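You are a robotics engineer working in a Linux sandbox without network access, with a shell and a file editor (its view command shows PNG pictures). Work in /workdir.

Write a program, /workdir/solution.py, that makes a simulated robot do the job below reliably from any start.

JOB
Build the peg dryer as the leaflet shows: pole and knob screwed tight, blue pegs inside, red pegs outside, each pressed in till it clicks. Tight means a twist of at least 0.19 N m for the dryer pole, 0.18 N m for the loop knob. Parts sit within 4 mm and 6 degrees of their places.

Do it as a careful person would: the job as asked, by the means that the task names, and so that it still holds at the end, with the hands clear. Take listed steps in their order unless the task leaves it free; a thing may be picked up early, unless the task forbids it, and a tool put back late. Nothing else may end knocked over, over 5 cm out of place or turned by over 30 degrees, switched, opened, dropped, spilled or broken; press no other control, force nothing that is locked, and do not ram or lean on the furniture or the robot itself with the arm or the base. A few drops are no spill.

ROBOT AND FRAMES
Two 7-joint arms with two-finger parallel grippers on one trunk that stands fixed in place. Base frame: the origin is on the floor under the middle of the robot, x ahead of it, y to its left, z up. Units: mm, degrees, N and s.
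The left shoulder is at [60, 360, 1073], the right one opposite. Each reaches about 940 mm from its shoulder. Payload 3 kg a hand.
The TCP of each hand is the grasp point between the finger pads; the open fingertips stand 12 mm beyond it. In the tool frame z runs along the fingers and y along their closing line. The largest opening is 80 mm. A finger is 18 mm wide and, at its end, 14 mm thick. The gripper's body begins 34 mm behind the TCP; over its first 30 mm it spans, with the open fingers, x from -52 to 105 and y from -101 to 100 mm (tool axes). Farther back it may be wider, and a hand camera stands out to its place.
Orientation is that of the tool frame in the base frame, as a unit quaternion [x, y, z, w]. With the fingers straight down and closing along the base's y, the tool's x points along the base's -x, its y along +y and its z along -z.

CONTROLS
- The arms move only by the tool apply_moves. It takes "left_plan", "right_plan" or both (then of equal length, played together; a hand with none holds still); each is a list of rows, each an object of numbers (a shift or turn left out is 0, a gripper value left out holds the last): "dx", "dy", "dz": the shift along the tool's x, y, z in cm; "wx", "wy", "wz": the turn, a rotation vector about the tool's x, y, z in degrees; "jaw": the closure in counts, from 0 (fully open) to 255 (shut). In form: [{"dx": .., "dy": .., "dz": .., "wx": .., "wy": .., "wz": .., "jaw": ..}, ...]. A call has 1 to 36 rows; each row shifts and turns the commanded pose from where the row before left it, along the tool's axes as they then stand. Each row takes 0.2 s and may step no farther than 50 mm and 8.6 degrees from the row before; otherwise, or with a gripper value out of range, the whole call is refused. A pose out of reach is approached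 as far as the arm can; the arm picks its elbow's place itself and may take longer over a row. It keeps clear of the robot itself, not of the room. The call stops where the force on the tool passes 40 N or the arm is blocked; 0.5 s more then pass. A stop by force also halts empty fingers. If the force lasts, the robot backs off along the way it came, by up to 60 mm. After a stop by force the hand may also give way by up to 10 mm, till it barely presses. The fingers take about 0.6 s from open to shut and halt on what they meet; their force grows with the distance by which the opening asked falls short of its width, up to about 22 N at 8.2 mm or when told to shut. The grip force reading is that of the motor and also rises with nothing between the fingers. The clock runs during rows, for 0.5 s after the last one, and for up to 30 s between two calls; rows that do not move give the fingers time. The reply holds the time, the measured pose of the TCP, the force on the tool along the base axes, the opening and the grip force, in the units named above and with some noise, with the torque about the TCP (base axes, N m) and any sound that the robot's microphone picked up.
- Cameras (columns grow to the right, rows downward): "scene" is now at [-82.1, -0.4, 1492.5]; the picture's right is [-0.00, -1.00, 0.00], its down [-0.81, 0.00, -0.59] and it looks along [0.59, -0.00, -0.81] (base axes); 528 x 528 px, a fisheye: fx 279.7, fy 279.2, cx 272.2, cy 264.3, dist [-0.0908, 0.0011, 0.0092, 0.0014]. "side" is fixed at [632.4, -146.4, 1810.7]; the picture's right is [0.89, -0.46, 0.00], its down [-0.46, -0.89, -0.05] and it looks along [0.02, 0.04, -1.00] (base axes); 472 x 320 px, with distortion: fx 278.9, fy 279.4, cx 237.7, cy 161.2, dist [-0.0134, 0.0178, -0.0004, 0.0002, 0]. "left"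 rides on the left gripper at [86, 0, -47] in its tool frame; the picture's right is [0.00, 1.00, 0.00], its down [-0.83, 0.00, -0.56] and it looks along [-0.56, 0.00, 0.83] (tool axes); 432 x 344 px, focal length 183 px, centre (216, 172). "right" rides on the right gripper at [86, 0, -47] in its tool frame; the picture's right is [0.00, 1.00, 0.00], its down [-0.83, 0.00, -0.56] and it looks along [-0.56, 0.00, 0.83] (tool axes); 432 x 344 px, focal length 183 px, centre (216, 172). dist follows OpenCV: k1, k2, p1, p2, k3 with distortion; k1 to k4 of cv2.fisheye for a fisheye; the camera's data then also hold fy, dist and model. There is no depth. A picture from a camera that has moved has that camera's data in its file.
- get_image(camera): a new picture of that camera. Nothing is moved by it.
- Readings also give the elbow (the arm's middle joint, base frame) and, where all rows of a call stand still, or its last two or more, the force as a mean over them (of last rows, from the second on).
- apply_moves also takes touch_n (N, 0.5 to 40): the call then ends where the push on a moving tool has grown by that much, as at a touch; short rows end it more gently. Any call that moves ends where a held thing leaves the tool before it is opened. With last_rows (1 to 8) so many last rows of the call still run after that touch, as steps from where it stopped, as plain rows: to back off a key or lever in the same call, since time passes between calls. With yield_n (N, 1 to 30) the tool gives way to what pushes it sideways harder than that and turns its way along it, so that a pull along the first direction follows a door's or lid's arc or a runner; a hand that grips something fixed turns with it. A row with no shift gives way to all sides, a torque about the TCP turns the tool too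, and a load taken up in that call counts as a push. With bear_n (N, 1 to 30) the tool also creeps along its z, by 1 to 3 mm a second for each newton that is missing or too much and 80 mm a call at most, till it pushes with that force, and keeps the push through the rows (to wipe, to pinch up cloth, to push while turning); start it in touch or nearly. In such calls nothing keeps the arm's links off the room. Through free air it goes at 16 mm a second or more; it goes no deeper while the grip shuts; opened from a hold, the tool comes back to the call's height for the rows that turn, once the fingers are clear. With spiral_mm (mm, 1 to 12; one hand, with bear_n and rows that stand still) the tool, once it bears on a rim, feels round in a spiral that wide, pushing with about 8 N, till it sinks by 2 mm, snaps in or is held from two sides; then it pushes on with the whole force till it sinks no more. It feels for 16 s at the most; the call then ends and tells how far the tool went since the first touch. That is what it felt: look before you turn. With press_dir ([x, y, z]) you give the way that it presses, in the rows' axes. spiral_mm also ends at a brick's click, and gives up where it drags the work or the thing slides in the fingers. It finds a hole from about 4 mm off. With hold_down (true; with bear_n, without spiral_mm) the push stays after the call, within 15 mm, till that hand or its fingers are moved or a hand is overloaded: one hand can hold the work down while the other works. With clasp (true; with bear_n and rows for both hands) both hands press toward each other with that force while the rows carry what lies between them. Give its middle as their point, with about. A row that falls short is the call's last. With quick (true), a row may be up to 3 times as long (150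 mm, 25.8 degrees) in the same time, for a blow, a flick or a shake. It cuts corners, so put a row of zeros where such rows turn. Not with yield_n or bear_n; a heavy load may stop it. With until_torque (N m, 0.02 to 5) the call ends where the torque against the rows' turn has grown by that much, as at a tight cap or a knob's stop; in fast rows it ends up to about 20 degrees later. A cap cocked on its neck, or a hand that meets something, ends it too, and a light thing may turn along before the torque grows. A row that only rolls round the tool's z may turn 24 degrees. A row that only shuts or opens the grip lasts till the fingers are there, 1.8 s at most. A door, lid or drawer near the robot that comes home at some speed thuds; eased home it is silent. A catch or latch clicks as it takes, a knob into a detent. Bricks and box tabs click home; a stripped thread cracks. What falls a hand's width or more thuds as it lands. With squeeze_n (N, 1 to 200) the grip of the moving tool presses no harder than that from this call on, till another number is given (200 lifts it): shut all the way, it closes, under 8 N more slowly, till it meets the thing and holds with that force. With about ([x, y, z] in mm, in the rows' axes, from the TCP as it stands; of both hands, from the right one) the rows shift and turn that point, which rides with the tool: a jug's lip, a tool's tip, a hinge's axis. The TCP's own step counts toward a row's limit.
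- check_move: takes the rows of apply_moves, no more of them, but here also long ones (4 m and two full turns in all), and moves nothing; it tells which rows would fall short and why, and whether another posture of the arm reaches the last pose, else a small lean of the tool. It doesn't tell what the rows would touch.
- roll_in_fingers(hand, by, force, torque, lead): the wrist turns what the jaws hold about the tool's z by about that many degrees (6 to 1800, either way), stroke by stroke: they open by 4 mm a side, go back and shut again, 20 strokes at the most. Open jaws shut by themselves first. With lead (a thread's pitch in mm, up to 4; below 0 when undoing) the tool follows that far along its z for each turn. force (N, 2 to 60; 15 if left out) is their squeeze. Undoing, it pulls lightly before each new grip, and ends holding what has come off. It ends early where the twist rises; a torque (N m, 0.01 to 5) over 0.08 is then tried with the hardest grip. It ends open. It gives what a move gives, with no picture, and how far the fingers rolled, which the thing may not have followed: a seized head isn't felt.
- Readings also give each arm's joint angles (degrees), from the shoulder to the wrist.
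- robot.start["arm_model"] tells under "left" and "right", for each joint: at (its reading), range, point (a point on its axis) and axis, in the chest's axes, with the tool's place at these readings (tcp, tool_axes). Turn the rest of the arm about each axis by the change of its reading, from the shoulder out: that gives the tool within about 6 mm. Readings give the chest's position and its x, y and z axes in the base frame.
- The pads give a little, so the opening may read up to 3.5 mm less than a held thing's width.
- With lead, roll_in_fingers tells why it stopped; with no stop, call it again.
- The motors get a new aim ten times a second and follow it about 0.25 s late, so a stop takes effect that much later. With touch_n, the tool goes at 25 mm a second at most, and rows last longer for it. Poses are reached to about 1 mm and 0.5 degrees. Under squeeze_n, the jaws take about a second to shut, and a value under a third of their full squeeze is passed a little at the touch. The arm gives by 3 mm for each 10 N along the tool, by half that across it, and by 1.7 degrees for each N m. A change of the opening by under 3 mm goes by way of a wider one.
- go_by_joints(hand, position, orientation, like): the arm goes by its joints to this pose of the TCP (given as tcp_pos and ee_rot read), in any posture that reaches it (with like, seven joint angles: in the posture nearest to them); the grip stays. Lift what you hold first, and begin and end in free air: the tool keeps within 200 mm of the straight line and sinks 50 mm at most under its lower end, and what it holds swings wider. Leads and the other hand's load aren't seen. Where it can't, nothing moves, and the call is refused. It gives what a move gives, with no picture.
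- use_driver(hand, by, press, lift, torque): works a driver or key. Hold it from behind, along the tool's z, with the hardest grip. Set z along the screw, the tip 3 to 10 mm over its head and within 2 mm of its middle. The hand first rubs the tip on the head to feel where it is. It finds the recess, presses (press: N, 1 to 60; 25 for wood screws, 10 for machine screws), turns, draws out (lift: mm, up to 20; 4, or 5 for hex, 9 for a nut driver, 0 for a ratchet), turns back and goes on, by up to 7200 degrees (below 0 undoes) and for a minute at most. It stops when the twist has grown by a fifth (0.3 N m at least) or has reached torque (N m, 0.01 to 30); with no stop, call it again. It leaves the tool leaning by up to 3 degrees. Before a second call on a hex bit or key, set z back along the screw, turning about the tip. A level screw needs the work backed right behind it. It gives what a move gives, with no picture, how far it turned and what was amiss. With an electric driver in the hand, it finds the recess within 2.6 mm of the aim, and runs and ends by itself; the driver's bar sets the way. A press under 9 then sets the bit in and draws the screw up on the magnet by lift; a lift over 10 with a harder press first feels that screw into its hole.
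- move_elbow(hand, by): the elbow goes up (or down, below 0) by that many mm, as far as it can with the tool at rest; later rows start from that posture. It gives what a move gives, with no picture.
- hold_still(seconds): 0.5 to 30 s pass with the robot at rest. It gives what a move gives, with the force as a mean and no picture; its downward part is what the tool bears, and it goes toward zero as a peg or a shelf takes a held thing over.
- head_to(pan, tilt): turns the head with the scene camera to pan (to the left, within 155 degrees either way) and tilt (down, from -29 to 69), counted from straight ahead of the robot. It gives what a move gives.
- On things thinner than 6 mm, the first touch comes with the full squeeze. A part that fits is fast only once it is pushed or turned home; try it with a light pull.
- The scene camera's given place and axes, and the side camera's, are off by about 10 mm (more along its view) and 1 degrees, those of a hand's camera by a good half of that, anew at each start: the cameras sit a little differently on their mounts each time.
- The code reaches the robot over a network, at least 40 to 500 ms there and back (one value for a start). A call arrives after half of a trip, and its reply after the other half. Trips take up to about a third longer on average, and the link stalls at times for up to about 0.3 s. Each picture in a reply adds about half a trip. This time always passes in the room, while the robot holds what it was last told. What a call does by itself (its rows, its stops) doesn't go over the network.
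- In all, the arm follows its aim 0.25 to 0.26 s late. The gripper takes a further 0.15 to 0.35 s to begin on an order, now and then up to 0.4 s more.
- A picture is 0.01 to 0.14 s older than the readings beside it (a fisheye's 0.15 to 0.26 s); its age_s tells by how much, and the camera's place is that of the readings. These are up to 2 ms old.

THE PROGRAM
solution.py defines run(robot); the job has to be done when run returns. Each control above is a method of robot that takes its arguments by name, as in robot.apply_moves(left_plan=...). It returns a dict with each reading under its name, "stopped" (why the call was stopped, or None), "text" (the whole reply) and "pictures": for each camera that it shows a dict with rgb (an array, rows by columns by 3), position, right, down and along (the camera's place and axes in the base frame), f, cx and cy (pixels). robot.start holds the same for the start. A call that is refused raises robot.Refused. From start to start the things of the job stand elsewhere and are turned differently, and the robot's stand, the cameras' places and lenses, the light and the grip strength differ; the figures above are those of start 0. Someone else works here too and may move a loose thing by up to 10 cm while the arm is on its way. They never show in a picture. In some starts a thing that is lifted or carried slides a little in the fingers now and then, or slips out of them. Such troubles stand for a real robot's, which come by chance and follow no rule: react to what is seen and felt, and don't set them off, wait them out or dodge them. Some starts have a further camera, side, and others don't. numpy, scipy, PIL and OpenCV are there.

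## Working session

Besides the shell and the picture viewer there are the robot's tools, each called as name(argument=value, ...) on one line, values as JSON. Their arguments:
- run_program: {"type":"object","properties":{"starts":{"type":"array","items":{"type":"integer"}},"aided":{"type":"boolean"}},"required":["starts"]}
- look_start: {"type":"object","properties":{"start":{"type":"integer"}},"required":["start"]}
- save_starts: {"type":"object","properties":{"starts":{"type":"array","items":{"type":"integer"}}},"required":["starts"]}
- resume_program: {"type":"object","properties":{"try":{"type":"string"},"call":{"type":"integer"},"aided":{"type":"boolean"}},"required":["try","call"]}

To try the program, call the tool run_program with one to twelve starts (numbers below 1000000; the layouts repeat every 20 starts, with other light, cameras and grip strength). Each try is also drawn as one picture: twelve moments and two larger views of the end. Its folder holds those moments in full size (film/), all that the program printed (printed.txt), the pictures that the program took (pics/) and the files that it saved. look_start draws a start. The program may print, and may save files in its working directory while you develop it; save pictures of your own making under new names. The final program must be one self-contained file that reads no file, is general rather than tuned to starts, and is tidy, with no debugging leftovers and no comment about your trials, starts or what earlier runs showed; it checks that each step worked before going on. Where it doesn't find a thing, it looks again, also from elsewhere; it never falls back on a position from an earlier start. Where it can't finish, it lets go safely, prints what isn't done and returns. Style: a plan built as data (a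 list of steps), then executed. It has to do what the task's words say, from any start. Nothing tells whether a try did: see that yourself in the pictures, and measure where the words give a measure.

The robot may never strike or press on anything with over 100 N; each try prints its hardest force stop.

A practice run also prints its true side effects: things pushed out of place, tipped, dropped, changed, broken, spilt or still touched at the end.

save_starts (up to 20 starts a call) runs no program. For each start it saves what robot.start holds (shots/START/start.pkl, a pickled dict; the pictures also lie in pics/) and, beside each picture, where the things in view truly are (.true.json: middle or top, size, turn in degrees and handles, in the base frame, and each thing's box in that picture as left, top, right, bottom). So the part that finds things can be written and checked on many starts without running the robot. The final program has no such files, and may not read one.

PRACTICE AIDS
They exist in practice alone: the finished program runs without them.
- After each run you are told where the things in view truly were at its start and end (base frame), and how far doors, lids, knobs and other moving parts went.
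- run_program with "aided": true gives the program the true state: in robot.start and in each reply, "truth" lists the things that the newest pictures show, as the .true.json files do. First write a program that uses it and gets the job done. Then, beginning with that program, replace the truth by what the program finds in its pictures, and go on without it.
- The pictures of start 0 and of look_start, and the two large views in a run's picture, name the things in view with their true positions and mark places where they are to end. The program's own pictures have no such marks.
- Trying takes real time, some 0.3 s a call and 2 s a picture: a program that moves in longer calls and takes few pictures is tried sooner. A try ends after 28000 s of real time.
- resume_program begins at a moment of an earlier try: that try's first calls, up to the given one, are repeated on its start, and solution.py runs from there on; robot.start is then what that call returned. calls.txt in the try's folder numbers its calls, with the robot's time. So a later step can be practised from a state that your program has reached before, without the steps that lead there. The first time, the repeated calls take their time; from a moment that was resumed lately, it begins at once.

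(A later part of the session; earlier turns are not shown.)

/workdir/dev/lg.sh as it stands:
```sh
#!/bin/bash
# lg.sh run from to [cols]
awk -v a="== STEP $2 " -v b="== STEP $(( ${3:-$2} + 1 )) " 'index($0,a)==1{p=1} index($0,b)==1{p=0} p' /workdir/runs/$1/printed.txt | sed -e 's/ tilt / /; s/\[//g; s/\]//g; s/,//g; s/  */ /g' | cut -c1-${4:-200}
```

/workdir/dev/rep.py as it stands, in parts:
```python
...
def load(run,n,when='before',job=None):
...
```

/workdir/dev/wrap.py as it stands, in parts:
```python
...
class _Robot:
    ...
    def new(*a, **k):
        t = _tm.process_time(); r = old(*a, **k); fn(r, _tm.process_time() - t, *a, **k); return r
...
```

View /workdir/runs/018_start2/film.png

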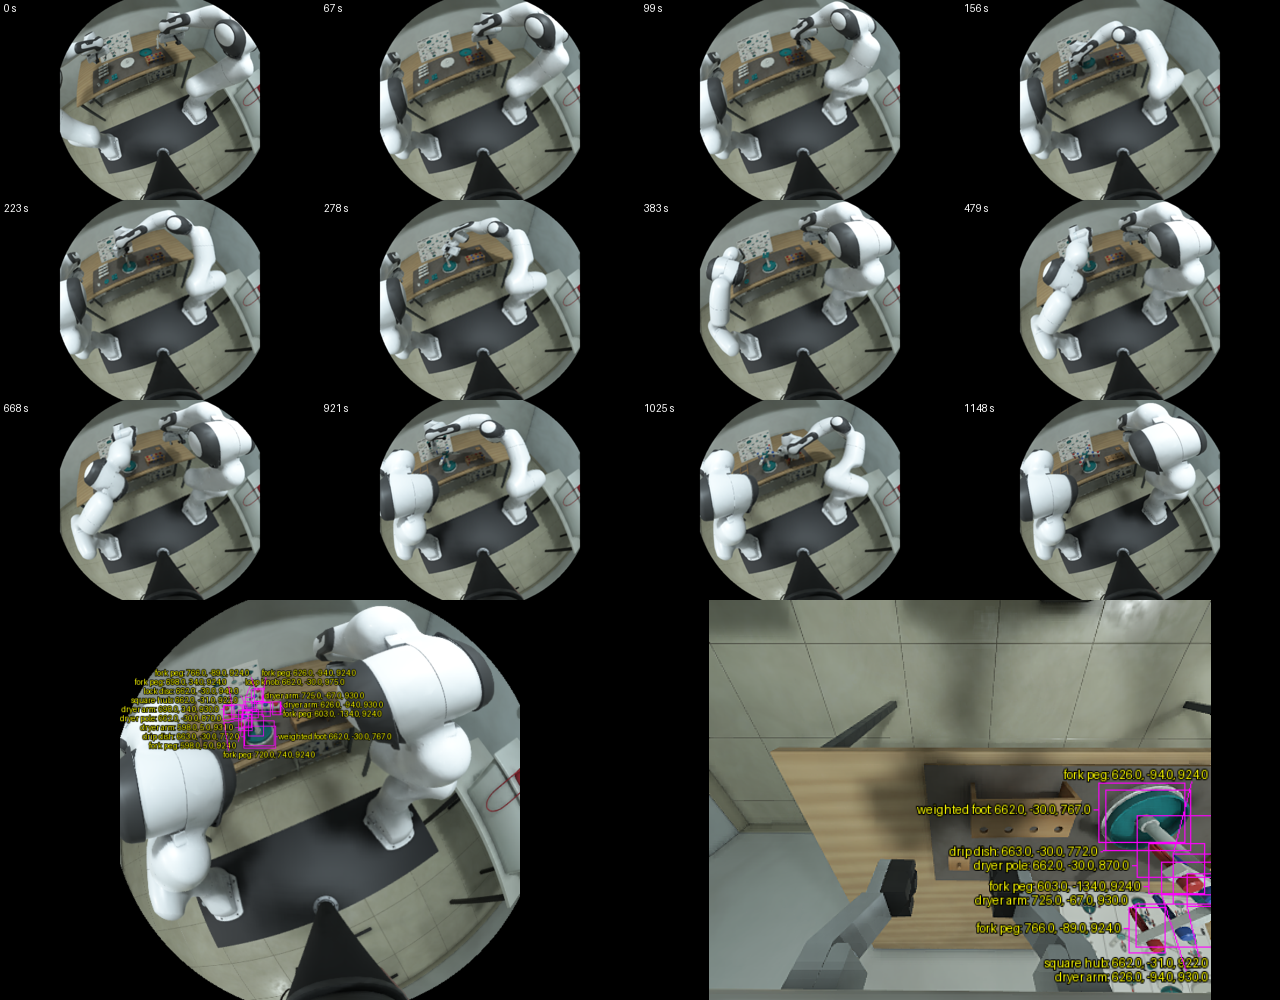

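```bash
cd /workdir; dev/lg.sh 018_start2 13 14 150 | grep -v "^ #.*L[12] " | head -90; dev/lg.sh 018_start2 16 16 170
```

```text
== STEP 13 screw the knob on (call 282 t 583 cpu 68)
 #283 t588 L15 612.6 325.5 825.2 yaw -91 0.3 F 0.1 -0.9 0.4 T 0.01 -0.02 -0.01 w 50.1 q7 -123.9 
 #284 look left
 locate knob moved 0.59 score 0.97 {'knob': 0.95} 613.21 325.62 748.21 89.77 (est-true 0.2 0.6 -0.4 0)
 #285 t593 L16 615.0 325.1 763.5 yaw -91 0.3 F 0.1 0.0 -0.5 T -0.02 0.03 -0.01 w 50.1 q7 -127.1 
 #286 look left
 locate knob moved 0.11 score 0.77 {'knob': 0.72} 613.3 325.55 748.22 89.79 (est-true 0.3 0.5 -0.3 0)
 #291 t603 L8 612.5 326.3 793.5 yaw -91 0.4 F -0.1 -0.2 0.0 T 0.0 0.02 0.01 w 29.1 q7 -125.9 
 #292 look left
 load scan 0.74 0. -1. 4.5 {'knob': 0.68} hold-anchor -0.03 -0.01 -0.31 -0.41 -0.21 0.16 (est-true -0.6 1. -0.5 0) 0.2s
 #293 t610 L24 658.9 -30.7 1009.6 yaw 60 0.7 F -0.7 0.7 0.6 T -0.01 0.0 0.0 w 29.1 q7 66.1 
 #294 look left
 load scan 0.85 0. -1. 0. {'knob': 0.84} hold-anchor -0.13 -0.02 -0.32 0. -0.15 -0.04 (est-true -0. -0.3 -0.1 1) 0.2s
 dryer 0.4s table 748.10 {'foot': 0.98 'dish': 0.84 'pole': 0.77 'hub': 0.88 'arm': 0.66 'disc': 0.9} ft661.3 -31.1 dh662.3 -30.7 pe661.7 -30.9 hb661.
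 #295 t613 L7 660.2 -32.0 986.9 yaw 60 0.6 F -0.6 -0.1 0.5 T -0.02 0.0 0.01 w 29.1 q7 65.9 
 #296 look left
 load scan 0.88 0. -1. 0. {'knob': 0.82} hold-anchor -0.04 0.05 -0.38 -0.22 -0.16 -0.07 (est-true -0.5 -0.5 -0.8 1) 0.2s
 dryer 0.6s table 748.10 {'foot': 0.98 'dish': 0.8 'pole': 0.75 'hub': 0.8 'arm': 0.8 'disc': 0.76} ft661.3 -31.2 dh662.3 -30.6 pe661.5 -31. hb661.4 -
 #300 t620 L8 TOUCH 660.9 -32.0 975.2 yaw 60 0.5 F -0.1 0.1 1.2 T 0.01 -0.05 -0.02 w 29.1 q7 65.6 
 lowered knob off -0.47 -0.69 8. in tool 0.86 0.03
 #301 t628 L36 661.2 -31.8 974.4 yaw 150 0.2 F 4.6 -1.6 -1.9 T -0.04 0.01 0.0 w 29.1 q7 -193.5 
 #302 t630 L7 TOUCH 661.6 -31.9 974.2 yaw 150 0.2 F 3.0 -0.6 -0.7 T -0.02 -0.02 -0.01 w 29.1 q7 -193.5 
 #305 t637 L14 660.0 -31.7 974.0 yaw 67 0.5 F -1.0 0.6 0.4 T -0.02 0.03 0.0 w 46.3 q7 72.2 
 #309 t646 L15 660.8 -31.1 974.0 yaw 136 0.1 F -0.3 0.0 -0.1 T -0.01 -0.02 -0.04 w 28.9 q7 -206.5 
 #311 t652 L15 661.3 -31.1 973.5 yaw 67 0.3 F 0.5 0.8 -1.0 T -0.05 0.02 -0.01 w 45.9 q7 72.1 
 #316 t661 L15 661.6 -31.3 972.5 yaw 136 0.4 F -4.3 0.4 -0.6 T -0.01 0.0 0.0 w 28.5 q7 -206.4 
 #318 t667 L15 662.1 -30.9 972.9 yaw 67 0.5 F 0.2 0.1 -0.4 T -0.03 -0.02 -0.01 w 46.4 q7 72.2 
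 #321 t675 L15 661.2 -30.9 971.9 yaw 136 0.3 F -3.9 -0.4 0.8 T 0.0 -0.02 0.0 w 29.1 q7 -206.6 
 #323 t681 L15 661.7 -30.4 971.3 yaw 67 0.3 F -0.2 0.5 -0.8 T 0.02 -0.02 0.02 w 46.1 q7 71.9 
 #328 t691 L15 661.8 -31.5 971.1 yaw 136 0.3 F -1.6 -1.1 2.6 T -0.06 0.02 -0.02 w 28.2 q7 -206.7 
 #330 t696 L15 661.1 -31.2 971.1 yaw 67 0.3 F -0.1 -0.4 -0.1 T 0.0 -0.01 -0.01 w 46.3 q7 72.0 
 #335 t706 L15 661.1 -30.9 969.6 yaw 136 0.3 F -4.9 2.1 2.2 T -0.09 -0.06 0.02 w 28.9 q7 -207.5 
 #337 t712 L15 661.5 -31.9 968.9 yaw 67 0.1 F -0.5 0.3 -0.5 T -0.02 0.02 -0.05 w 46.1 q7 71.9 
 #342 t723 L15 661.2 -30.9 969.2 yaw 136 0.1 F -1.0 -0.9 3.0 T -0.04 -0.02 0.02 w 28.0 q7 -207.8 
 #344 t728 L15 661.7 -31.4 968.3 yaw 67 0.3 F 0.7 -0.2 0.3 T 0.02 0.04 0.02 w 46.1 q7 71.9 
 #347 t734 L15 TOUCH 661.2 -31.4 968.8 yaw -76 0.2 F 0.7 -1.0 1.6 T -0.04 -0.01 0.04 w 29.0 q7 -67.1 >> stopped in row 9 (left hand): the torque grew 
 #349 t738 L6 660.7 -30.8 1028.8 yaw -76 0.2 F -0.5 -0.3 0.2 T 0.01 0.02 0.02 w 50.0 q7 -65.5 
 #350 look left
 dryer 0.4s table 748.10 {'foot': 0.97 'dish': 0.8 'pole': 0.78 'hub': 0.84 'arm': 0.77 'disc': 0.9} ft661. -31.1 dh662.2 -30.9 pe661.1 -31.1 hb660.9 
 seated knob True score 0.70 0. 0. -1.5 0. 0. -10. (est-true -0.1 -0. -0.5 0)
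done: screw the knob on
== STEP 14 tighten the knob (call 350 t 738 cpu 72)
 #351 t742 L5 662.9 -31.2 1028.1 yaw -60 0.8 F -0.8 0.4 0.0 T -0.01 -0.01 0.01 w 52.1 q7 -49.9 
 #352 t745 L13 663.1 -32.6 967.8 yaw -60 0.8 F 0.1 0.3 0.2 T 0.0 -0.01 -0.01 w 52.1 q7 -51.5 
knob tightened with 0.30 N m
 #393 t794 L7 664.4 -30.0 1028.3 yaw -119 0.9 F 0.2 0.2 0.4 T -0.01 -0.02 0.01 w 52.1 q7 -106.9 
done: tighten the knob
== STEP 16 press in the blue peg on arm 1 (call 400 t 812 cpu 77)
 #401 t820 R10 647.2 -264.7 885.4 yaw 135 0.5 F 0.6 0.3 -0.2 T -0.01 -0.02 -0.03 w 33.6 q7 -89.7 
 #402 look right
 locate blue peg moved 0.28 score 1.00 {'blue': 0.82} 649.02 -267.32 756.52 0. (est-true 0. 44.7 -0.5 0)
 #403 t824 R16 651.3 -267.5 823.8 yaw 135 0.5 F 0.5 0.5 -1.1 T 0.01 0.0 0.0 w 33.6 q7 -87.9 
 #404 look right
 locate blue peg moved 0.31 score 0.94 {'blue': 0.8} 649. -267.01 756.5 0. (est-true -0. 45. -0.5 0)
 #405 t826 R2 648.4 -268.1 823.7 yaw 135 0.5 F -0.7 0.1 -0.8 T 0.0 -0.02 -0.02 w 33.6 q7 -87.7 
 #406 t828 R2 647.7 -267.8 823.4 yaw 135 0.5 F 1.3 -1.4 1.9 T -0.03 0.04 0.04 w 33.4 q7 -87.7 
 #407 t829 R2 647.4 -267.6 823.4 yaw 135 0.4 F 0.0 -0.4 -0.5 T -0.03 0.0 -0.01 w 33.7 q7 -87.6 
 #408 t830 R1 647.5 -267.6 823.8 yaw 135 0.4 F 0.3 -0.2 0.2 T -0.02 0.01 0.0 w 18.7 q7 -87.6 
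 #409 t834 R11 646.3 -268.2 897.8 yaw 135 0.4 F 0.3 -0.2 0.1 T 0.02 -0.01 0.0 w 18.7 q7 -90.4 
 #410 look right
 load scan 0.84 0. 0. 0. {'blue': 0.89} hold-anchor -0.08 0.1 0.11 -0.16 0.89 0. (est-true 43. -1.9 73.6 0) 0.4s
 #411 t838 R10 727.9 -68.0 1038.0 yaw 121 0.4 F 0.0 -0.3 0.3 T 0.03 -0.02 0.01 w 18.7 q7 -76.6 
 #412 look right
 load scan 0.83 0. 0. 0. {'blue': 0.85} hold-anchor -0. 0.08 0.14 -0.43 0.6 0. (est-true 78.9 153.3 213.7 0) 0.5s
 dryer 0.4s table 748.52 {'foot': 0.73 'dish': 0.59 'pole': 0.93 'hub': 0.79 'arm': 0.98 'disc': 0.86} ft662.3 -29.9 dh663.2 -30.1 pe662.2 -30.2 hb661.5 -30.4 910.6 -28.4
 #413 t842 R7 725.9 -65.7 1017.4 yaw 121 0.5 F -0.1 0.3 -0.1 T 0.03 -0.02 0.04 w 18.7 q7 -75.0 
 #414 look right
 load scan 0.81 0. 0. 1.5 {'blue': 0.88} hold-anchor -0.03 0.22 0.16 -0.22 0.62 0.01 (est-true 77.2 155.8 192.9 0) 0.4s
 dryer 0.6s table 748.52 {'foot': 0.75 'dish': 0.69 'pole': 0.9 'hub': 0.87 'arm': 0.98 'disc': 0.89} ft662. -29.6 dh663.1 -29.9 pe662. -29.8 hb661.3 -30.1 910.6 -28.5 1.
 #415 t845 R2 725.8 -65.7 1015.8 yaw 121 0.5 F -0.3 -0.2 0.2 T 0.0 0.02 0.0 w 18.7 q7 -75.0 
 #416 t850 R21 TOUCH 725.6 -65.5 957.8 yaw 121 0.3 F -0.9 1.0 0.4 T -0.06 0.0 -0.01 w 18.7 q7 -73.6 >> heard: snap
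 lowered blue peg on arm 1 off -0.35 0.07 -0.3 in tool -0.24 0.27
 #417 t851 R1 726.6 -66.1 957.5 yaw 121 0.3 F -0.1 0.2 -0.1 T 0.01 -0.04 0.01 w 33.6 q7 -73.7 
 #418 t854 R6 725.0 -65.7 1016.0 yaw 121 0.3 F 0.4 -0.1 -0.6 T 0.0 -0.01 0.0 w 33.6 q7 -75.5 
 #419 look right
 dryer 0.4s table 748.52 {'foot': 0.7 'dish': 0.74 'pole': 0.9 'hub': 0.86 'arm': 0.99 'disc': 0.94} ft662.2 -29.7 dh663. -30. pe661.9 -29.7 hb661. -30.1 910.7 -28.4 1.3 
 seated blue peg on arm 1 True score 0.83 0. 0. 0.5 0. 0. 0. (est-true 77.1 155.9 133.3 0)
done: press in the blue peg on arm 1
```

```bash
cd /workdir; grep -n "roll_in_fingers" dev/*.py | cut -c1-200; grep -h -i -A3 "roll_in\|rolled" runs/0{0,1}*/printed.txt | cut -c1-330 | head -60; grep -h "roll_in" runs/*/calls.txt | cut -c1-200 | head
```

```text
dev/e6.py:20:    r = b.call('roll_in_fingers', hand=h, by=720, force=20, torque=0.07, lead=1.5); b.say(h, 'roll'); b.extra(); b.truth(['pole', 'foot']); b.snap('left', 'poleside4')
dev/e8.py:11:    r=b.call('roll_in_fingers',hand=h,by=60,force=60,torque=0.25); b.say(h,'roll'); b.extra(); b.truth(['pole','foot'])
     >> fingers rolled: 517.0
     >> strokes: 10
     TRUTH weighted foot [664.0, -30.0, 767.0] yaw -91.0 tilt 0 [749.0, 785.0] {}
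     TRUTH dryer pole [664.0, -30.0, 871.0] yaw 7.0 tilt 0 [773.0, 970.0] {}
--
     >> fingers rolled: 60.0
     >> strokes: 1
     TRUTH weighted foot [666.0, -30.0, 767.0] yaw -90.0 tilt 0 [749.0, 785.0] {}
     TRUTH dryer pole [666.0, -30.0, 870.0] yaw 141.0 tilt 0 [771.0, 968.0] {}
140 217.0 s roll_in_fingers
152 187.6 s roll_in_fingers
```

```bash
cd /workdir; python dev/rep.py 018_start2 4 6 21 23 25 27 cols=2 S=2 bare=True; grep -h -B1 -A6 "left the tool" runs/018_start4/printed.txt | cut -c1-420 | head -30
```

```text
    load scan 0.71 [ 0. -2.  0.] {'pole': 0.77}  hold-anchor [-0.06 -0.19 -0.04 -0.04 -0.26  0.01] (est-true [-0.9 -0.1 -0.1] tilt 0) 0.4s
  #74 t155 R13 TOUCH [661.1, -29.9, 978.8] yaw -150 tilt 0.5 F [0.0, 0.6, 0.2] T [-0.01, -0.01, 0.0] w 0.2 q7 -164.2 >> stopped in row 13 (right hand): the held thing left the tool; the commanded pose is now the measured one
screw the pole on: the part slipped out of the fingers
  #75 t156 R1 [661.3, -29.8, 979.1] yaw -150 tilt 0.4 F [-0.7, -0.4, -0.1] T [0.01, 0.01, 0.01] w 14.0 q7 -164.1 
  #76 t158 R4 [660.7, -29.4, 1009.0] yaw -150 tilt 0.4 F [-0.7, -0.2, -0.4] T [-0.02, -0.02, 0.0] w 14.0 q7 -165.0 
  #77 t164 R29 [539.3, -170.0, 1029.7] yaw 0 tilt 8.1 F [0.1, 0.2, 0.9] T [0.01, 0.03, -0.01] w 79.9 q7 21.5 
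  #78 look right
  #79 t167 R7 [538.5, -340.9, 1029.6] yaw 0 tilt 8.1 F [-0.1, -0.7, 0.6] T [-0.03, -0.03, -0.01] w 79.9 q7 -2.0 
```

View /tmp/o.png

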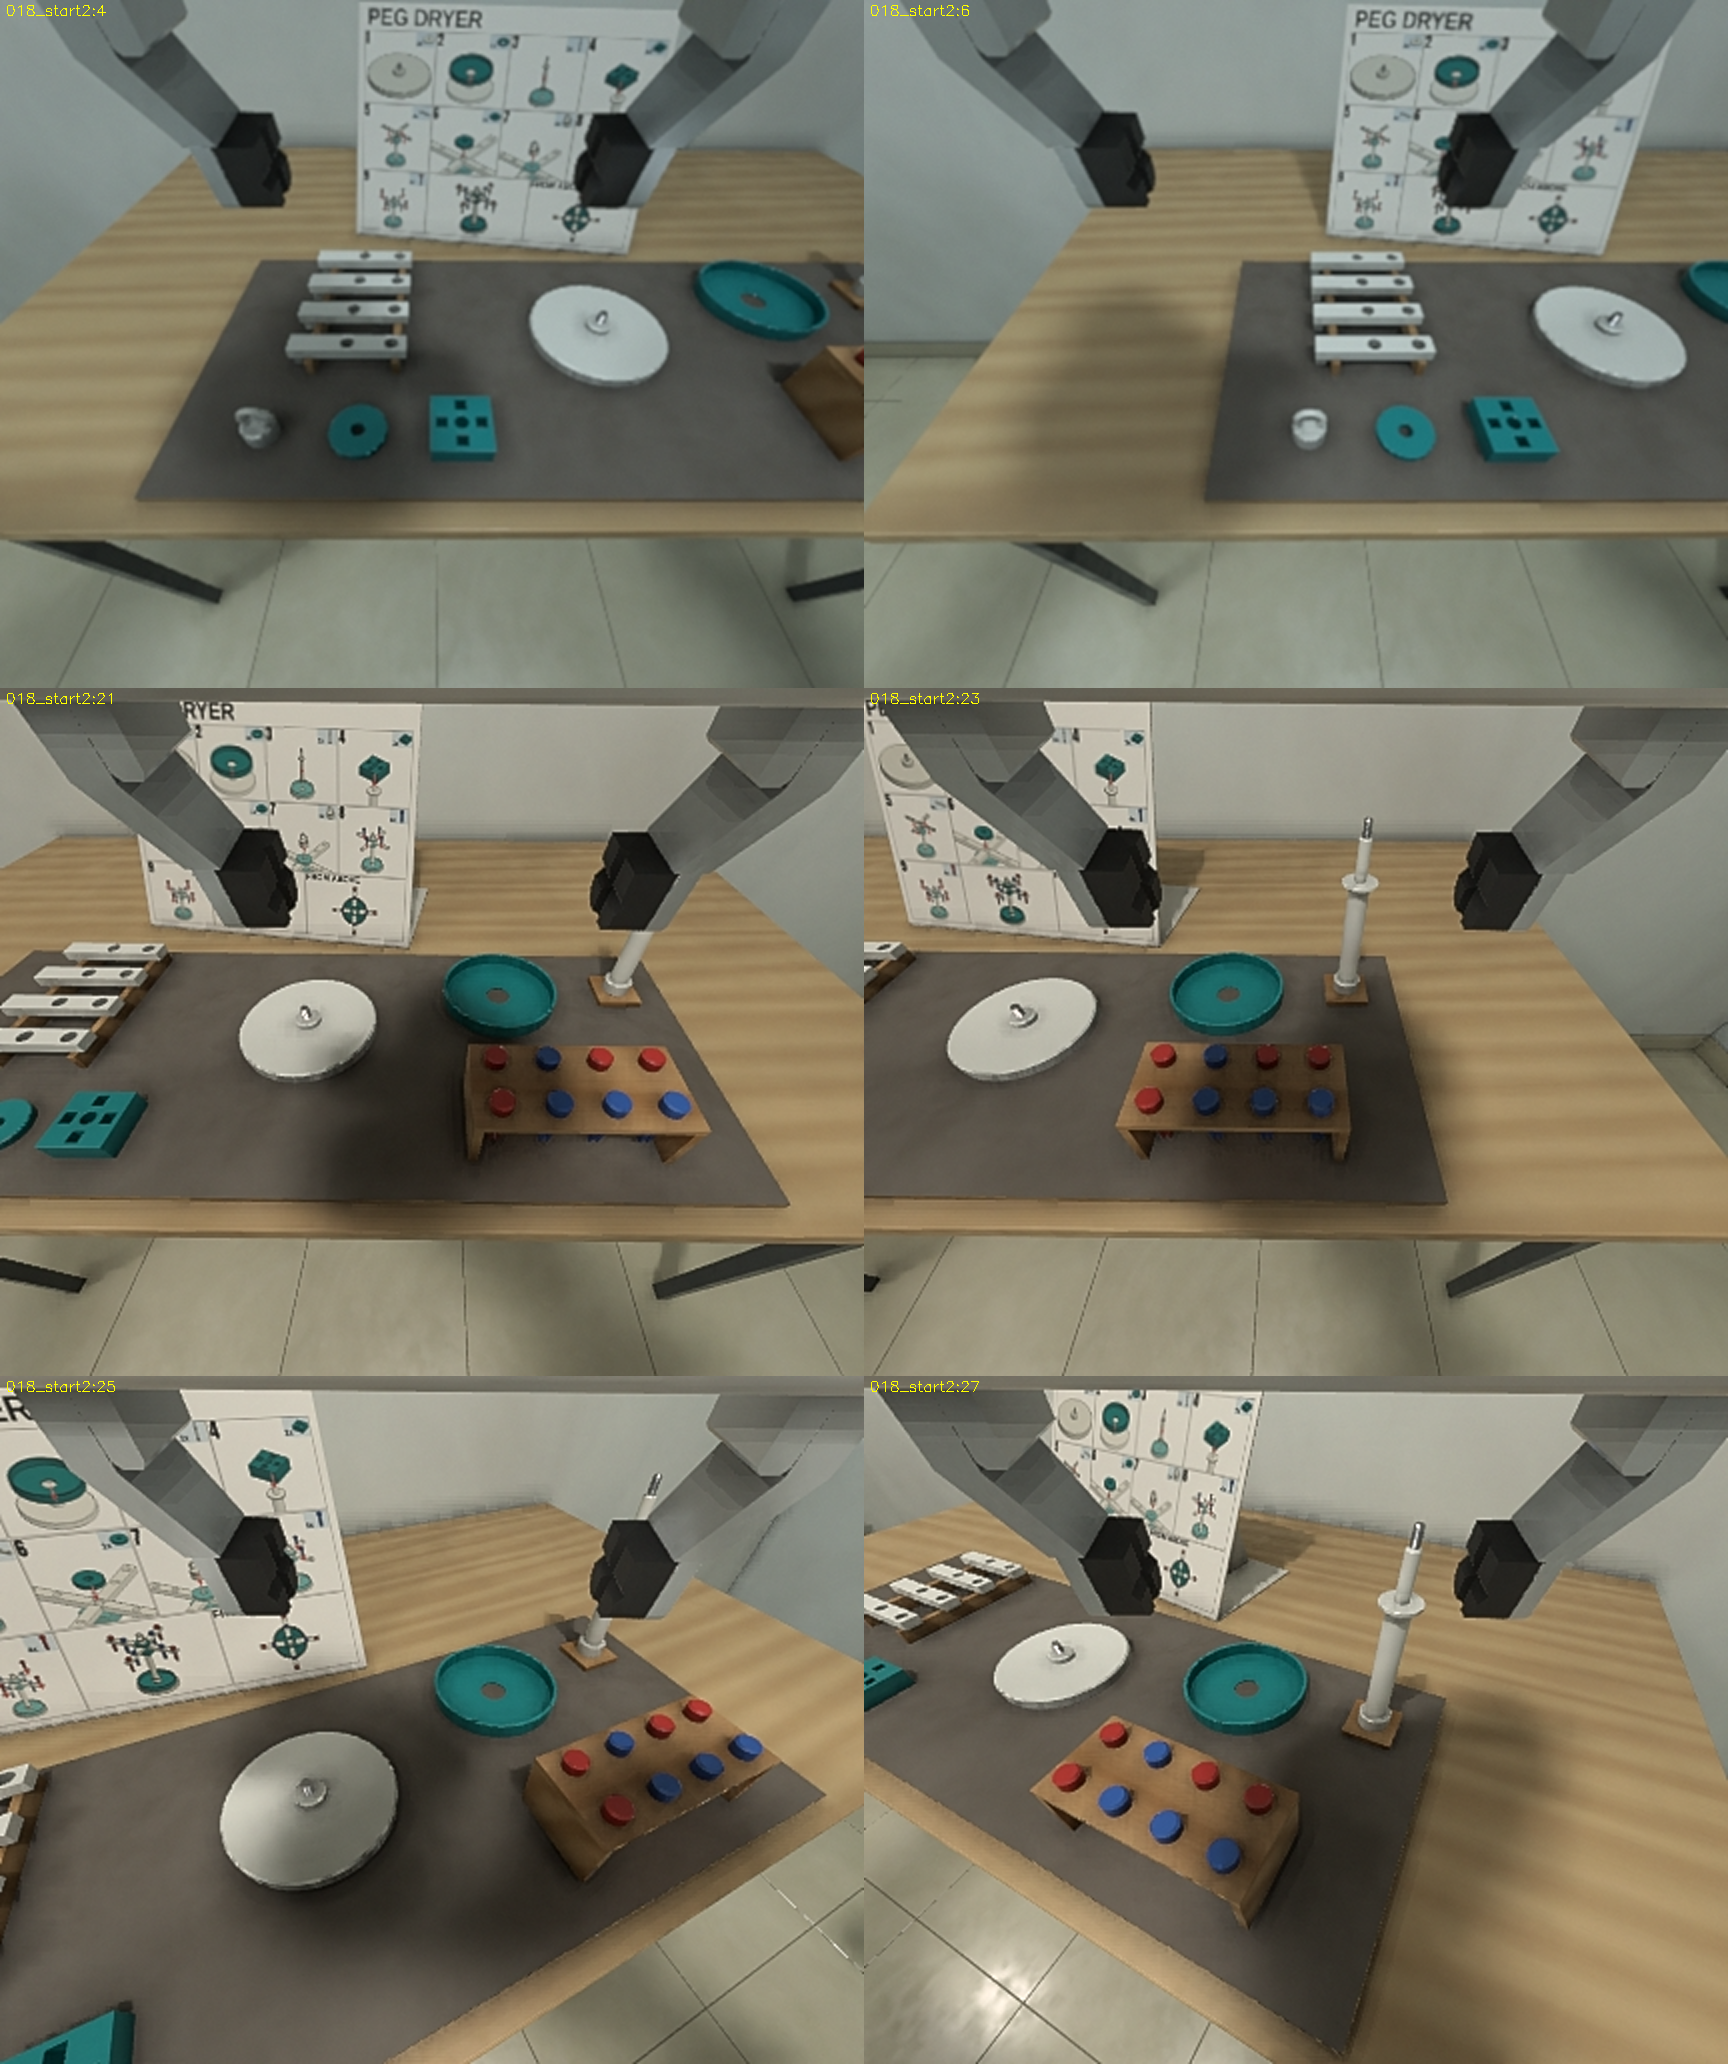

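```bash
cd /workdir; for r in runs/01[0-4]*; do grep -n -B3 -A12 "fingers rolled: 517" $r/printed.txt | cut -c1-300; done | head -40; grep -B2 -A2 roll_in runs/*/calls.txt | cut -c1-120
```

```text
runs/009_start6/calls.txt-138 142.0 s get_image
runs/009_start6/calls.txt-139 143.7 s apply_moves
runs/009_start6/calls.txt:140 217.0 s roll_in_fingers
runs/009_start6/calls.txt-141 217.2 s get_image
runs/009_start6/calls.txt-142 217.4 s get_image
--
runs/011_start6/calls.txt-150 179.8 s apply_moves
runs/011_start6/calls.txt-151 179.9 s get_image
runs/011_start6/calls.txt:152 187.6 s roll_in_fingers
runs/011_start6/calls.txt-153 187.8 s get_image
runs/011_start6/calls.txt-154 189.4 s apply_moves
```

```bash
cd /workdir; python - <<'E'
from PIL import Image
import glob
fs=['runs/018_start2/film/%s'%f for f in ('03_156s.png','07_479s.png','10_1025s.png','09_921s.png')]
ims=[Image.open(f) for f in fs]; print([i.size for i in ims])
W=Image.new('RGB',(1600,1400))
for k,i in enumerate(ims):
    s=i.size[0]/528
    c=i.crop([int(v*s) for v in ((130,20,450,300) if k!=1 else (20,40,340,320))]).resize((800,700),Image.BICUBIC); W.paste(c,(800*(k%2),700*(k//2)))
W.save('/tmp/o.png')
import pickle; st=pickle.load(open('shots/0/start.pkl','rb'))
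for s in ('left','right'):
    print(s); m=st['arm_model'][s]
    for k,v in m.items(): print(' ',k,v)
E
```

```text
[(640, 400), (640, 400), (640, 400), (640, 400)]
left
  at [12.56, 14.38, 4.08, 98.07, -1.1, 67.6, 16.94]
  range [[-164.0, 164.0], [-99.0, 99.0], [-164.0, 164.0], [6.0, 174.0], [-164.0, 164.0], [-33.0, 179.0], [-209.0, 119.0]]
  point [[60.0, 360.0, 0.0], [60.0, 360.0, 0.0], [136.6, 342.9, 306.1], [213.1, 319.9, 285.7], [583.3, 208.8, 215.6], [583.3, 208.8, 215.6], [667.4, 183.2, 108.6]]
  axis [[0.0, 0.0, -1.0], [0.2175, 0.9761, 0.0], [-0.2424, 0.054, -0.9687], [0.2843, 0.9586, -0.0177], [-0.8844, 0.2693, 0.3812], [0.2913, 0.9566, 0.0], [0.0001, 0.0, 1.0]]
  slides [False, False, False, False, False, False, False]
  tcp [667.4, 183.2, 8.6]
  tool_axes [[-1.0, -0.0001, 0.0001], [-0.0001, 1.0, 0.0], [-0.0001, 0.0, -1.0]]
right
  at [1.62, -27.86, 1.62, 152.16, 0.92, 55.69, 2.53]
  range [[-164.0, 164.0], [-99.0, 99.0], [-164.0, 164.0], [6.0, 174.0], [-164.0, 164.0], [-33.0, 179.0], [-209.0, 119.0]]
  point [[60.0, -360.0, 0.0], [60.0, -360.0, 0.0], [-87.6, -364.2, 279.4], [-14.8, -359.8, 317.9], [348.5, -342.4, 169.6], [348.5, -342.4, 169.6], [436.4, -338.5, 62.6]]
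  axis [[0.0, 0.0, 1.0], [-0.0282, 0.9996, 0.0], [-0.4671, -0.0132, 0.8841], [-0.0532, 0.9985, -0.0132], [0.8253, 0.0365, -0.5636], [-0.0442, 0.999, 0.0], [0.0001, 0.0, -1.0]]
  slides [False, False, False, False, False, False, False]
  tcp [436.4, -338.5, -37.4]
  tool_axes [[-1.0, 0.0, 0.0], [0.0, 1.0, 0.0], [0.0001, 0.0, -1.0]]
```

View /tmp/o.png

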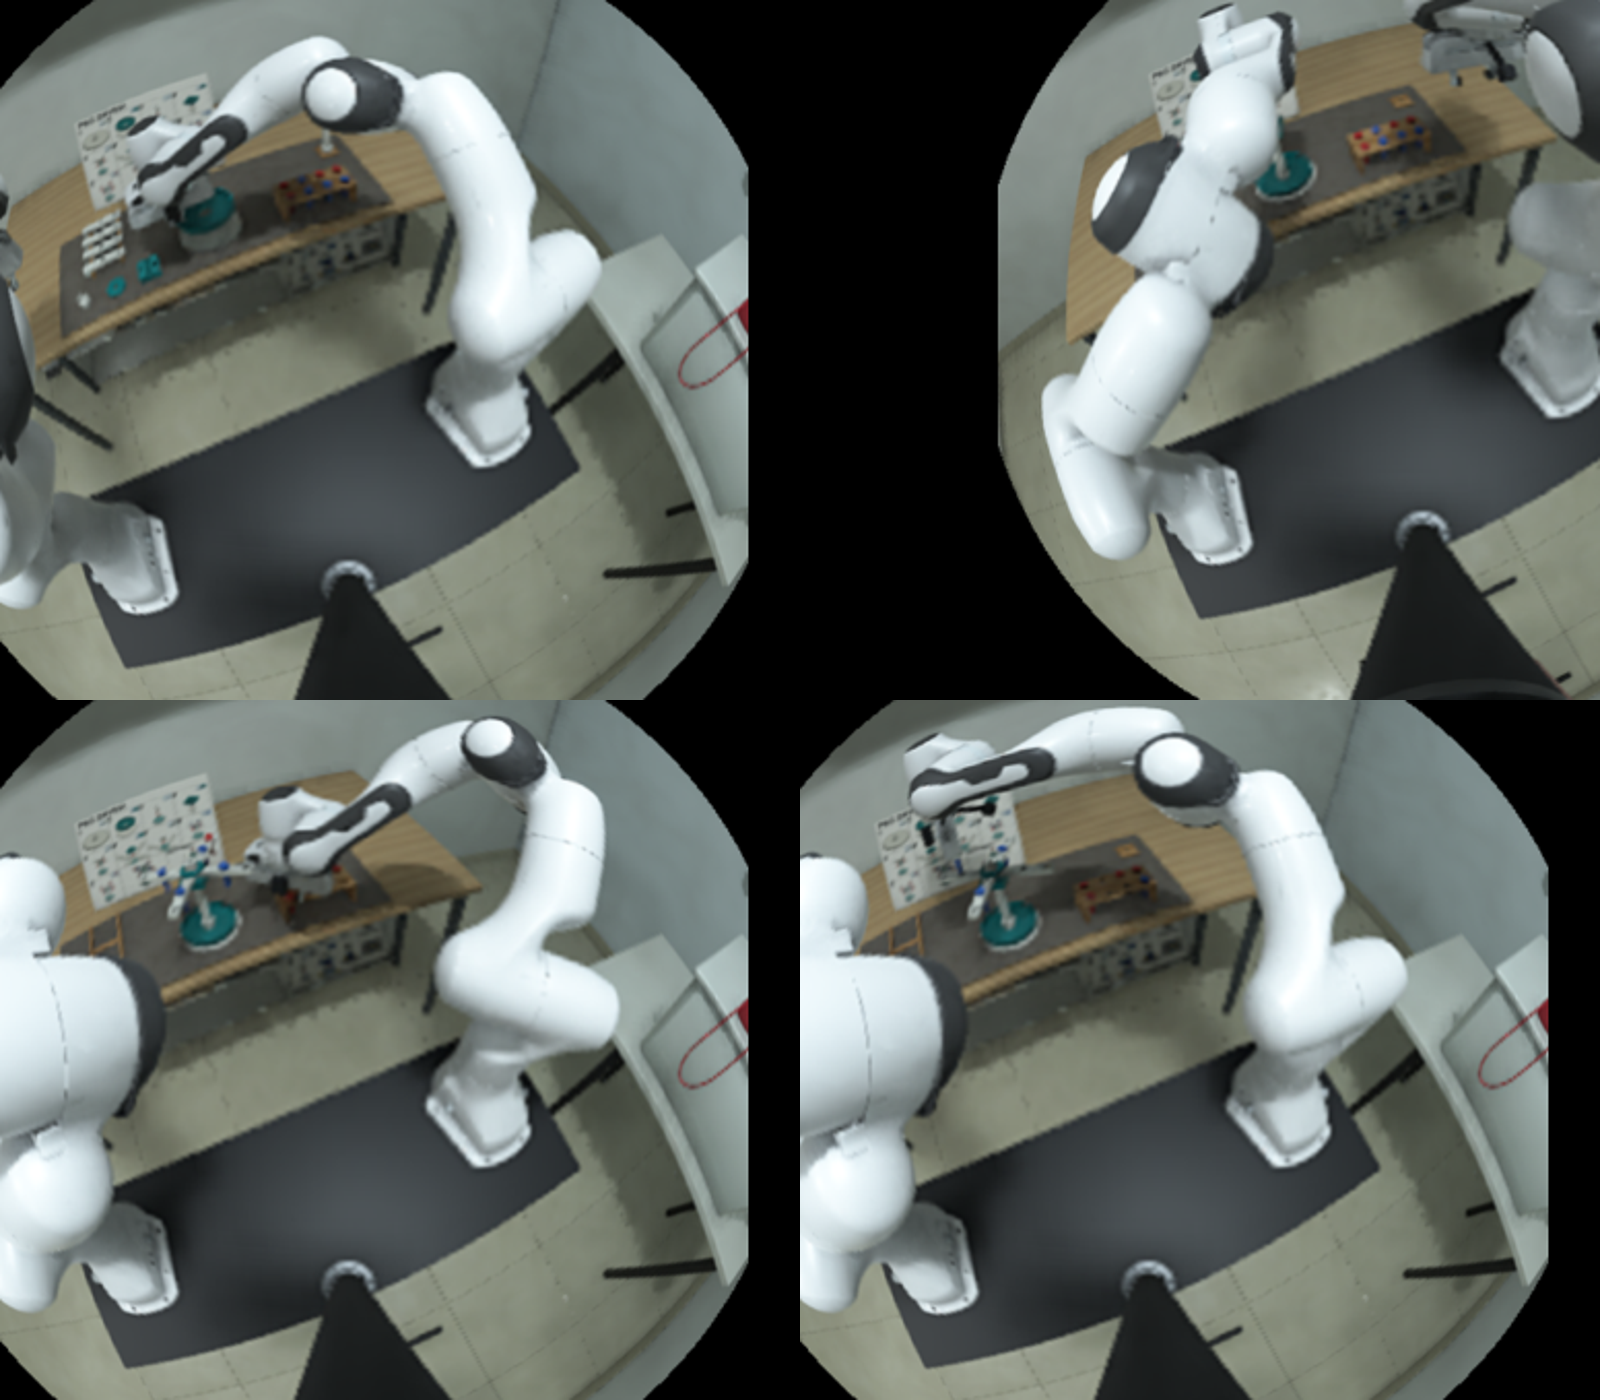

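```bash
cd /workdir; for r in 018_start2 018_start5 018_start3 018_start4; do for s in 5 14; do echo "$r step $s"; dev/lg.sh $r $s $s 400 | awk '/^ #/ && /yaw/ {for(i=1;i<=NF;i++){if($i=="yaw")y=$(i+1); if($i=="T")t=$(i+3); if($i=="w")w=$(i+1)}; if(y!=py||w!=pw) printf " | y%s w%s:", y,w; printf " %s",t; py=y; pw=w} /tightened/ {print ""; print}'; echo; done; done
```

```text
018_start2 step 5
 | y120 w58.3: -0.03 0.01 0.01 -0.01 -0.02 0.0 0.01 0.0 -0.01 | y120 w34.5: -0.01 | y113 w34.5: 0.07 | y107 w34.5: 0.15 | y102 w34.5: 0.26 0.27 0.19 0.17 | y100 w34.5: 0.21 | y99 w34.5: 0.23 0.24 0.14 | y96 w34.5: 0.25 0.17 0.13 0.1 | y91 w34.5: 0.34 0.27 0.2 0.13 | y89 w34.4: 0.39 | y88 w34.4: 0.36 0.24 0.21 | y87 w34.4: 0.42 | y86 w34.4: 0.35 0.32 0.32 | y85 w57.9: 0.02
pole tightened with 0.33 N m
 -0.02 -0.02
018_start2 step 14
 | y-60 w52.1: 0.01 -0.01 0.0 0.01 0.02 -0.04 -0.02 -0.01 0.04 | y-60 w28.9: 0.03 | y-67 w28.9: 0.06 | y-74 w28.9: 0.13 | y-79 w28.9: 0.13 | y-84 w28.9: 0.15 | y-88 w28.9: 0.17 | y-92 w28.9: 0.26 0.15 0.07 0.06 | y-98 w28.9: 0.22 0.16 0.1 0.11 | y-103 w28.9: 0.25 0.29 0.19 | y-104 w28.9: 0.15 | y-106 w28.9: 0.37 0.25 0.14 0.1 | y-110 w28.9: 0.18 | y-114 w28.9: 0.29 0.2 0.12 0.05 | y-118 w28.9: 0.48 0.36 | y-119 w28.9: 0.28 0.23 | y-119 w52.1: -0.02
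knob tightened with 0.30 N m
 -0.02 0.01
018_start5 step 5
 | y120 w57.7: 0.02 -0.04 0.01 0.01 -0.03 0.01 -0.02 -0.02 -0.02 | y120 w34.9: -0.05 | y114 w34.9: 0.23 0.19 0.25 0.23 | y112 w34.9: 0.28 0.28 0.24 0.21 | y110 w34.9: 0.23 0.22 0.23 0.17 | y107 w34.9: 0.32 0.3 0.21 0.18 | y105 w34.9: 0.28 0.2 0.15 0.15 | y102 w35.1: 0.32 0.29 0.29 0.21 | y100 w35.1: 0.29 0.37 0.21 0.16 | y98 w35.1: 0.27 | y98 w34.8: 0.25 0.19 0.18 | y95 w34.8: 0.33 0.25 0.17 0.15 | y92 w34.8: 0.33 0.23 0.22 0.16 | y90 w34.8: 0.27 0.16 0.16 0.27 | y87 w34.8: 0.07 | y80 w34.8: 0.02 | y73 w34.8: 0.04 | y73 w57.9: 0.01
pole tightened with 0.28 N m
 0.0 -0.03
018_start5 step 14
 | y-60 w52.5: 0.0 0.03 0.01 0.0 0.0 0.0 0.0 -0.02 -0.04 | y-60 w29.4: -0.01 | y-67 w29.4: 0.04 | y-74 w29.4: 0.07 | y-81 w29.4: 0.1 | y-87 w29.4: 0.19 0.06 0.02 0.03 | y-93 w29.4: 0.22 | y-94 w29.4: 0.18 0.09 0.1 | y-99 w29.4: 0.22 0.16 0.13 0.09 | y-103 w29.5: 0.23 | y-103 w29.6: 0.13 0.11 0.08 | y-109 w29.6: 0.12 | y-114 w29.0: 0.08 | y-121 w28.6: 0.15 | y-125 w28.5: 0.28 0.18 0.17 0.08 | y-129 w28.5: 0.29 0.16 0.15 0.11 | y-134 w28.5: 0.28 0.18 0.08 0.11 | y-139 w28.6: 0.17 | y-142 w28.9: 0.24 | y-142 w28.8: 0.24 0.13 0.11 | y-146 w29.1: 0.37 | y-146 w28.8: 0.28 0.17 0.16 | y-148 w29.3: 0.39 | y-148 w29.0: 0.25 0.23 | y-149 w29.0: 0.16 | y-150 w29.5: 0.32 0.25 | y-151 w29.5: 0.22 0.17 | y-152 w29.2: 0.29 | y-152 w29.3: 0.29 | y-153 w29.1: 0.2 0.18 | y-154 w29.2: 0.31 | y-155 w29.2: 0.22 0.18 0.13 | y-158 w29.4: 0.22 0.15 0.12 0.14 | y-163 w29.4: 0.17 | y-166 w29.1: 0.12 | y-171 w29.3: 0.08 | y-178 w28.7: 0.25 | y-178 w28.6: 0.16 0.14 0.07 | y177 w28.6: 0.24 0.14 0.16 0.16 | y173 w28.7: 0.25 0.21 0.15 0.11 | y169 w28.6: 0.2 0.13 0.1 0.07 | y164 w28.8: 0.25 0.15 0.14 0.14 | y159 w29.1: 0.22 0.18 0.12 0.1 | y154 w29.2: 0.39 0.26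 0.16 0.11 | y152 w29.1: 0.28 | y151 w29.1: 0.2 0.16 0.13 | y147 w29.6: 0.23 0.16 0.15 0.14 | y147 w52.4: 0.02
knob tightened with 0.24 N m
 0.04 -0.01
018_start3 step 5
 | y119 w58.4: -0.02 | y120 w58.4: 0.02 | y119 w58.4: -0.03 0.01 0.02 -0.03 0.0 -0.01 0.01 | y119 w35.1: -0.02 | y113 w35.1: 0.15 | y108 w35.1: 0.01 | y101 w35.1: -0.01 | y94 w35.1: 0.01 | y87 w35.1: 0.01 | y80 w35.1: -0.01 | y73 w35.1: -0.01 | y73 w57.9: 0.03 | y120 w57.9: 0.01 0.01 0.01 0.05 0.05 0.03 | y119 w34.9: 0.03 | y113 w34.9: 0.24 0.17 0.21 0.21 | y109 w34.9: 0.27 0.16 0.2 0.13 | y103 w34.9: 0.23 | y100 w34.9: 0.33 0.15 0.05 0.04 | y93 w34.9: 0.0 | y86 w34.9: -0.06 | y78 w34.9: 0.03 | y72 w34.9: -0.07 | y72 w57.8: 0.0 | y120 w57.8: 0.0 -0.02 0.02 0.01 0.02 0.02 -0.01 0.02 | y120 w34.8: -0.03 | y113 w34.8: 0.3 0.11 0.38 0.06 | y109 w34.8: 0.24 0.21 0.19 0.19 | y106 w34.8: 0.2 | y102 w34.8: 0.24 0.21 0.14 0.07 | y96 w34.8: 0.1 | y90 w34.8: 0.26 0.28 0.25 0.26 | y88 w34.8: 0.51 0.34 0.4 0.5 | y88 w57.7: 0.02
pole tightened with 0.40 N m
 0.01 0.01
018_start3 step 14

018_start4 step 5
 | y120 w58.5: -0.02 0.0 0.02 -0.01 0.02 -0.01 0.03 | y120 w34.9: -0.01 | y113 w34.9: 0.29 0.28 0.25 0.28 | y111 w34.9: 0.32 0.32 0.24 0.24 | y109 w34.9: 0.32 0.24 0.23 0.21 | y107 w34.9: 0.29 0.23 0.22 0.26 | y105 w34.9: 0.37 0.24 0.49 0.24 | y104 w57.9: 0.01
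pole tightened with 0.32 N m
 0.02 0.01
018_start4 step 14
```

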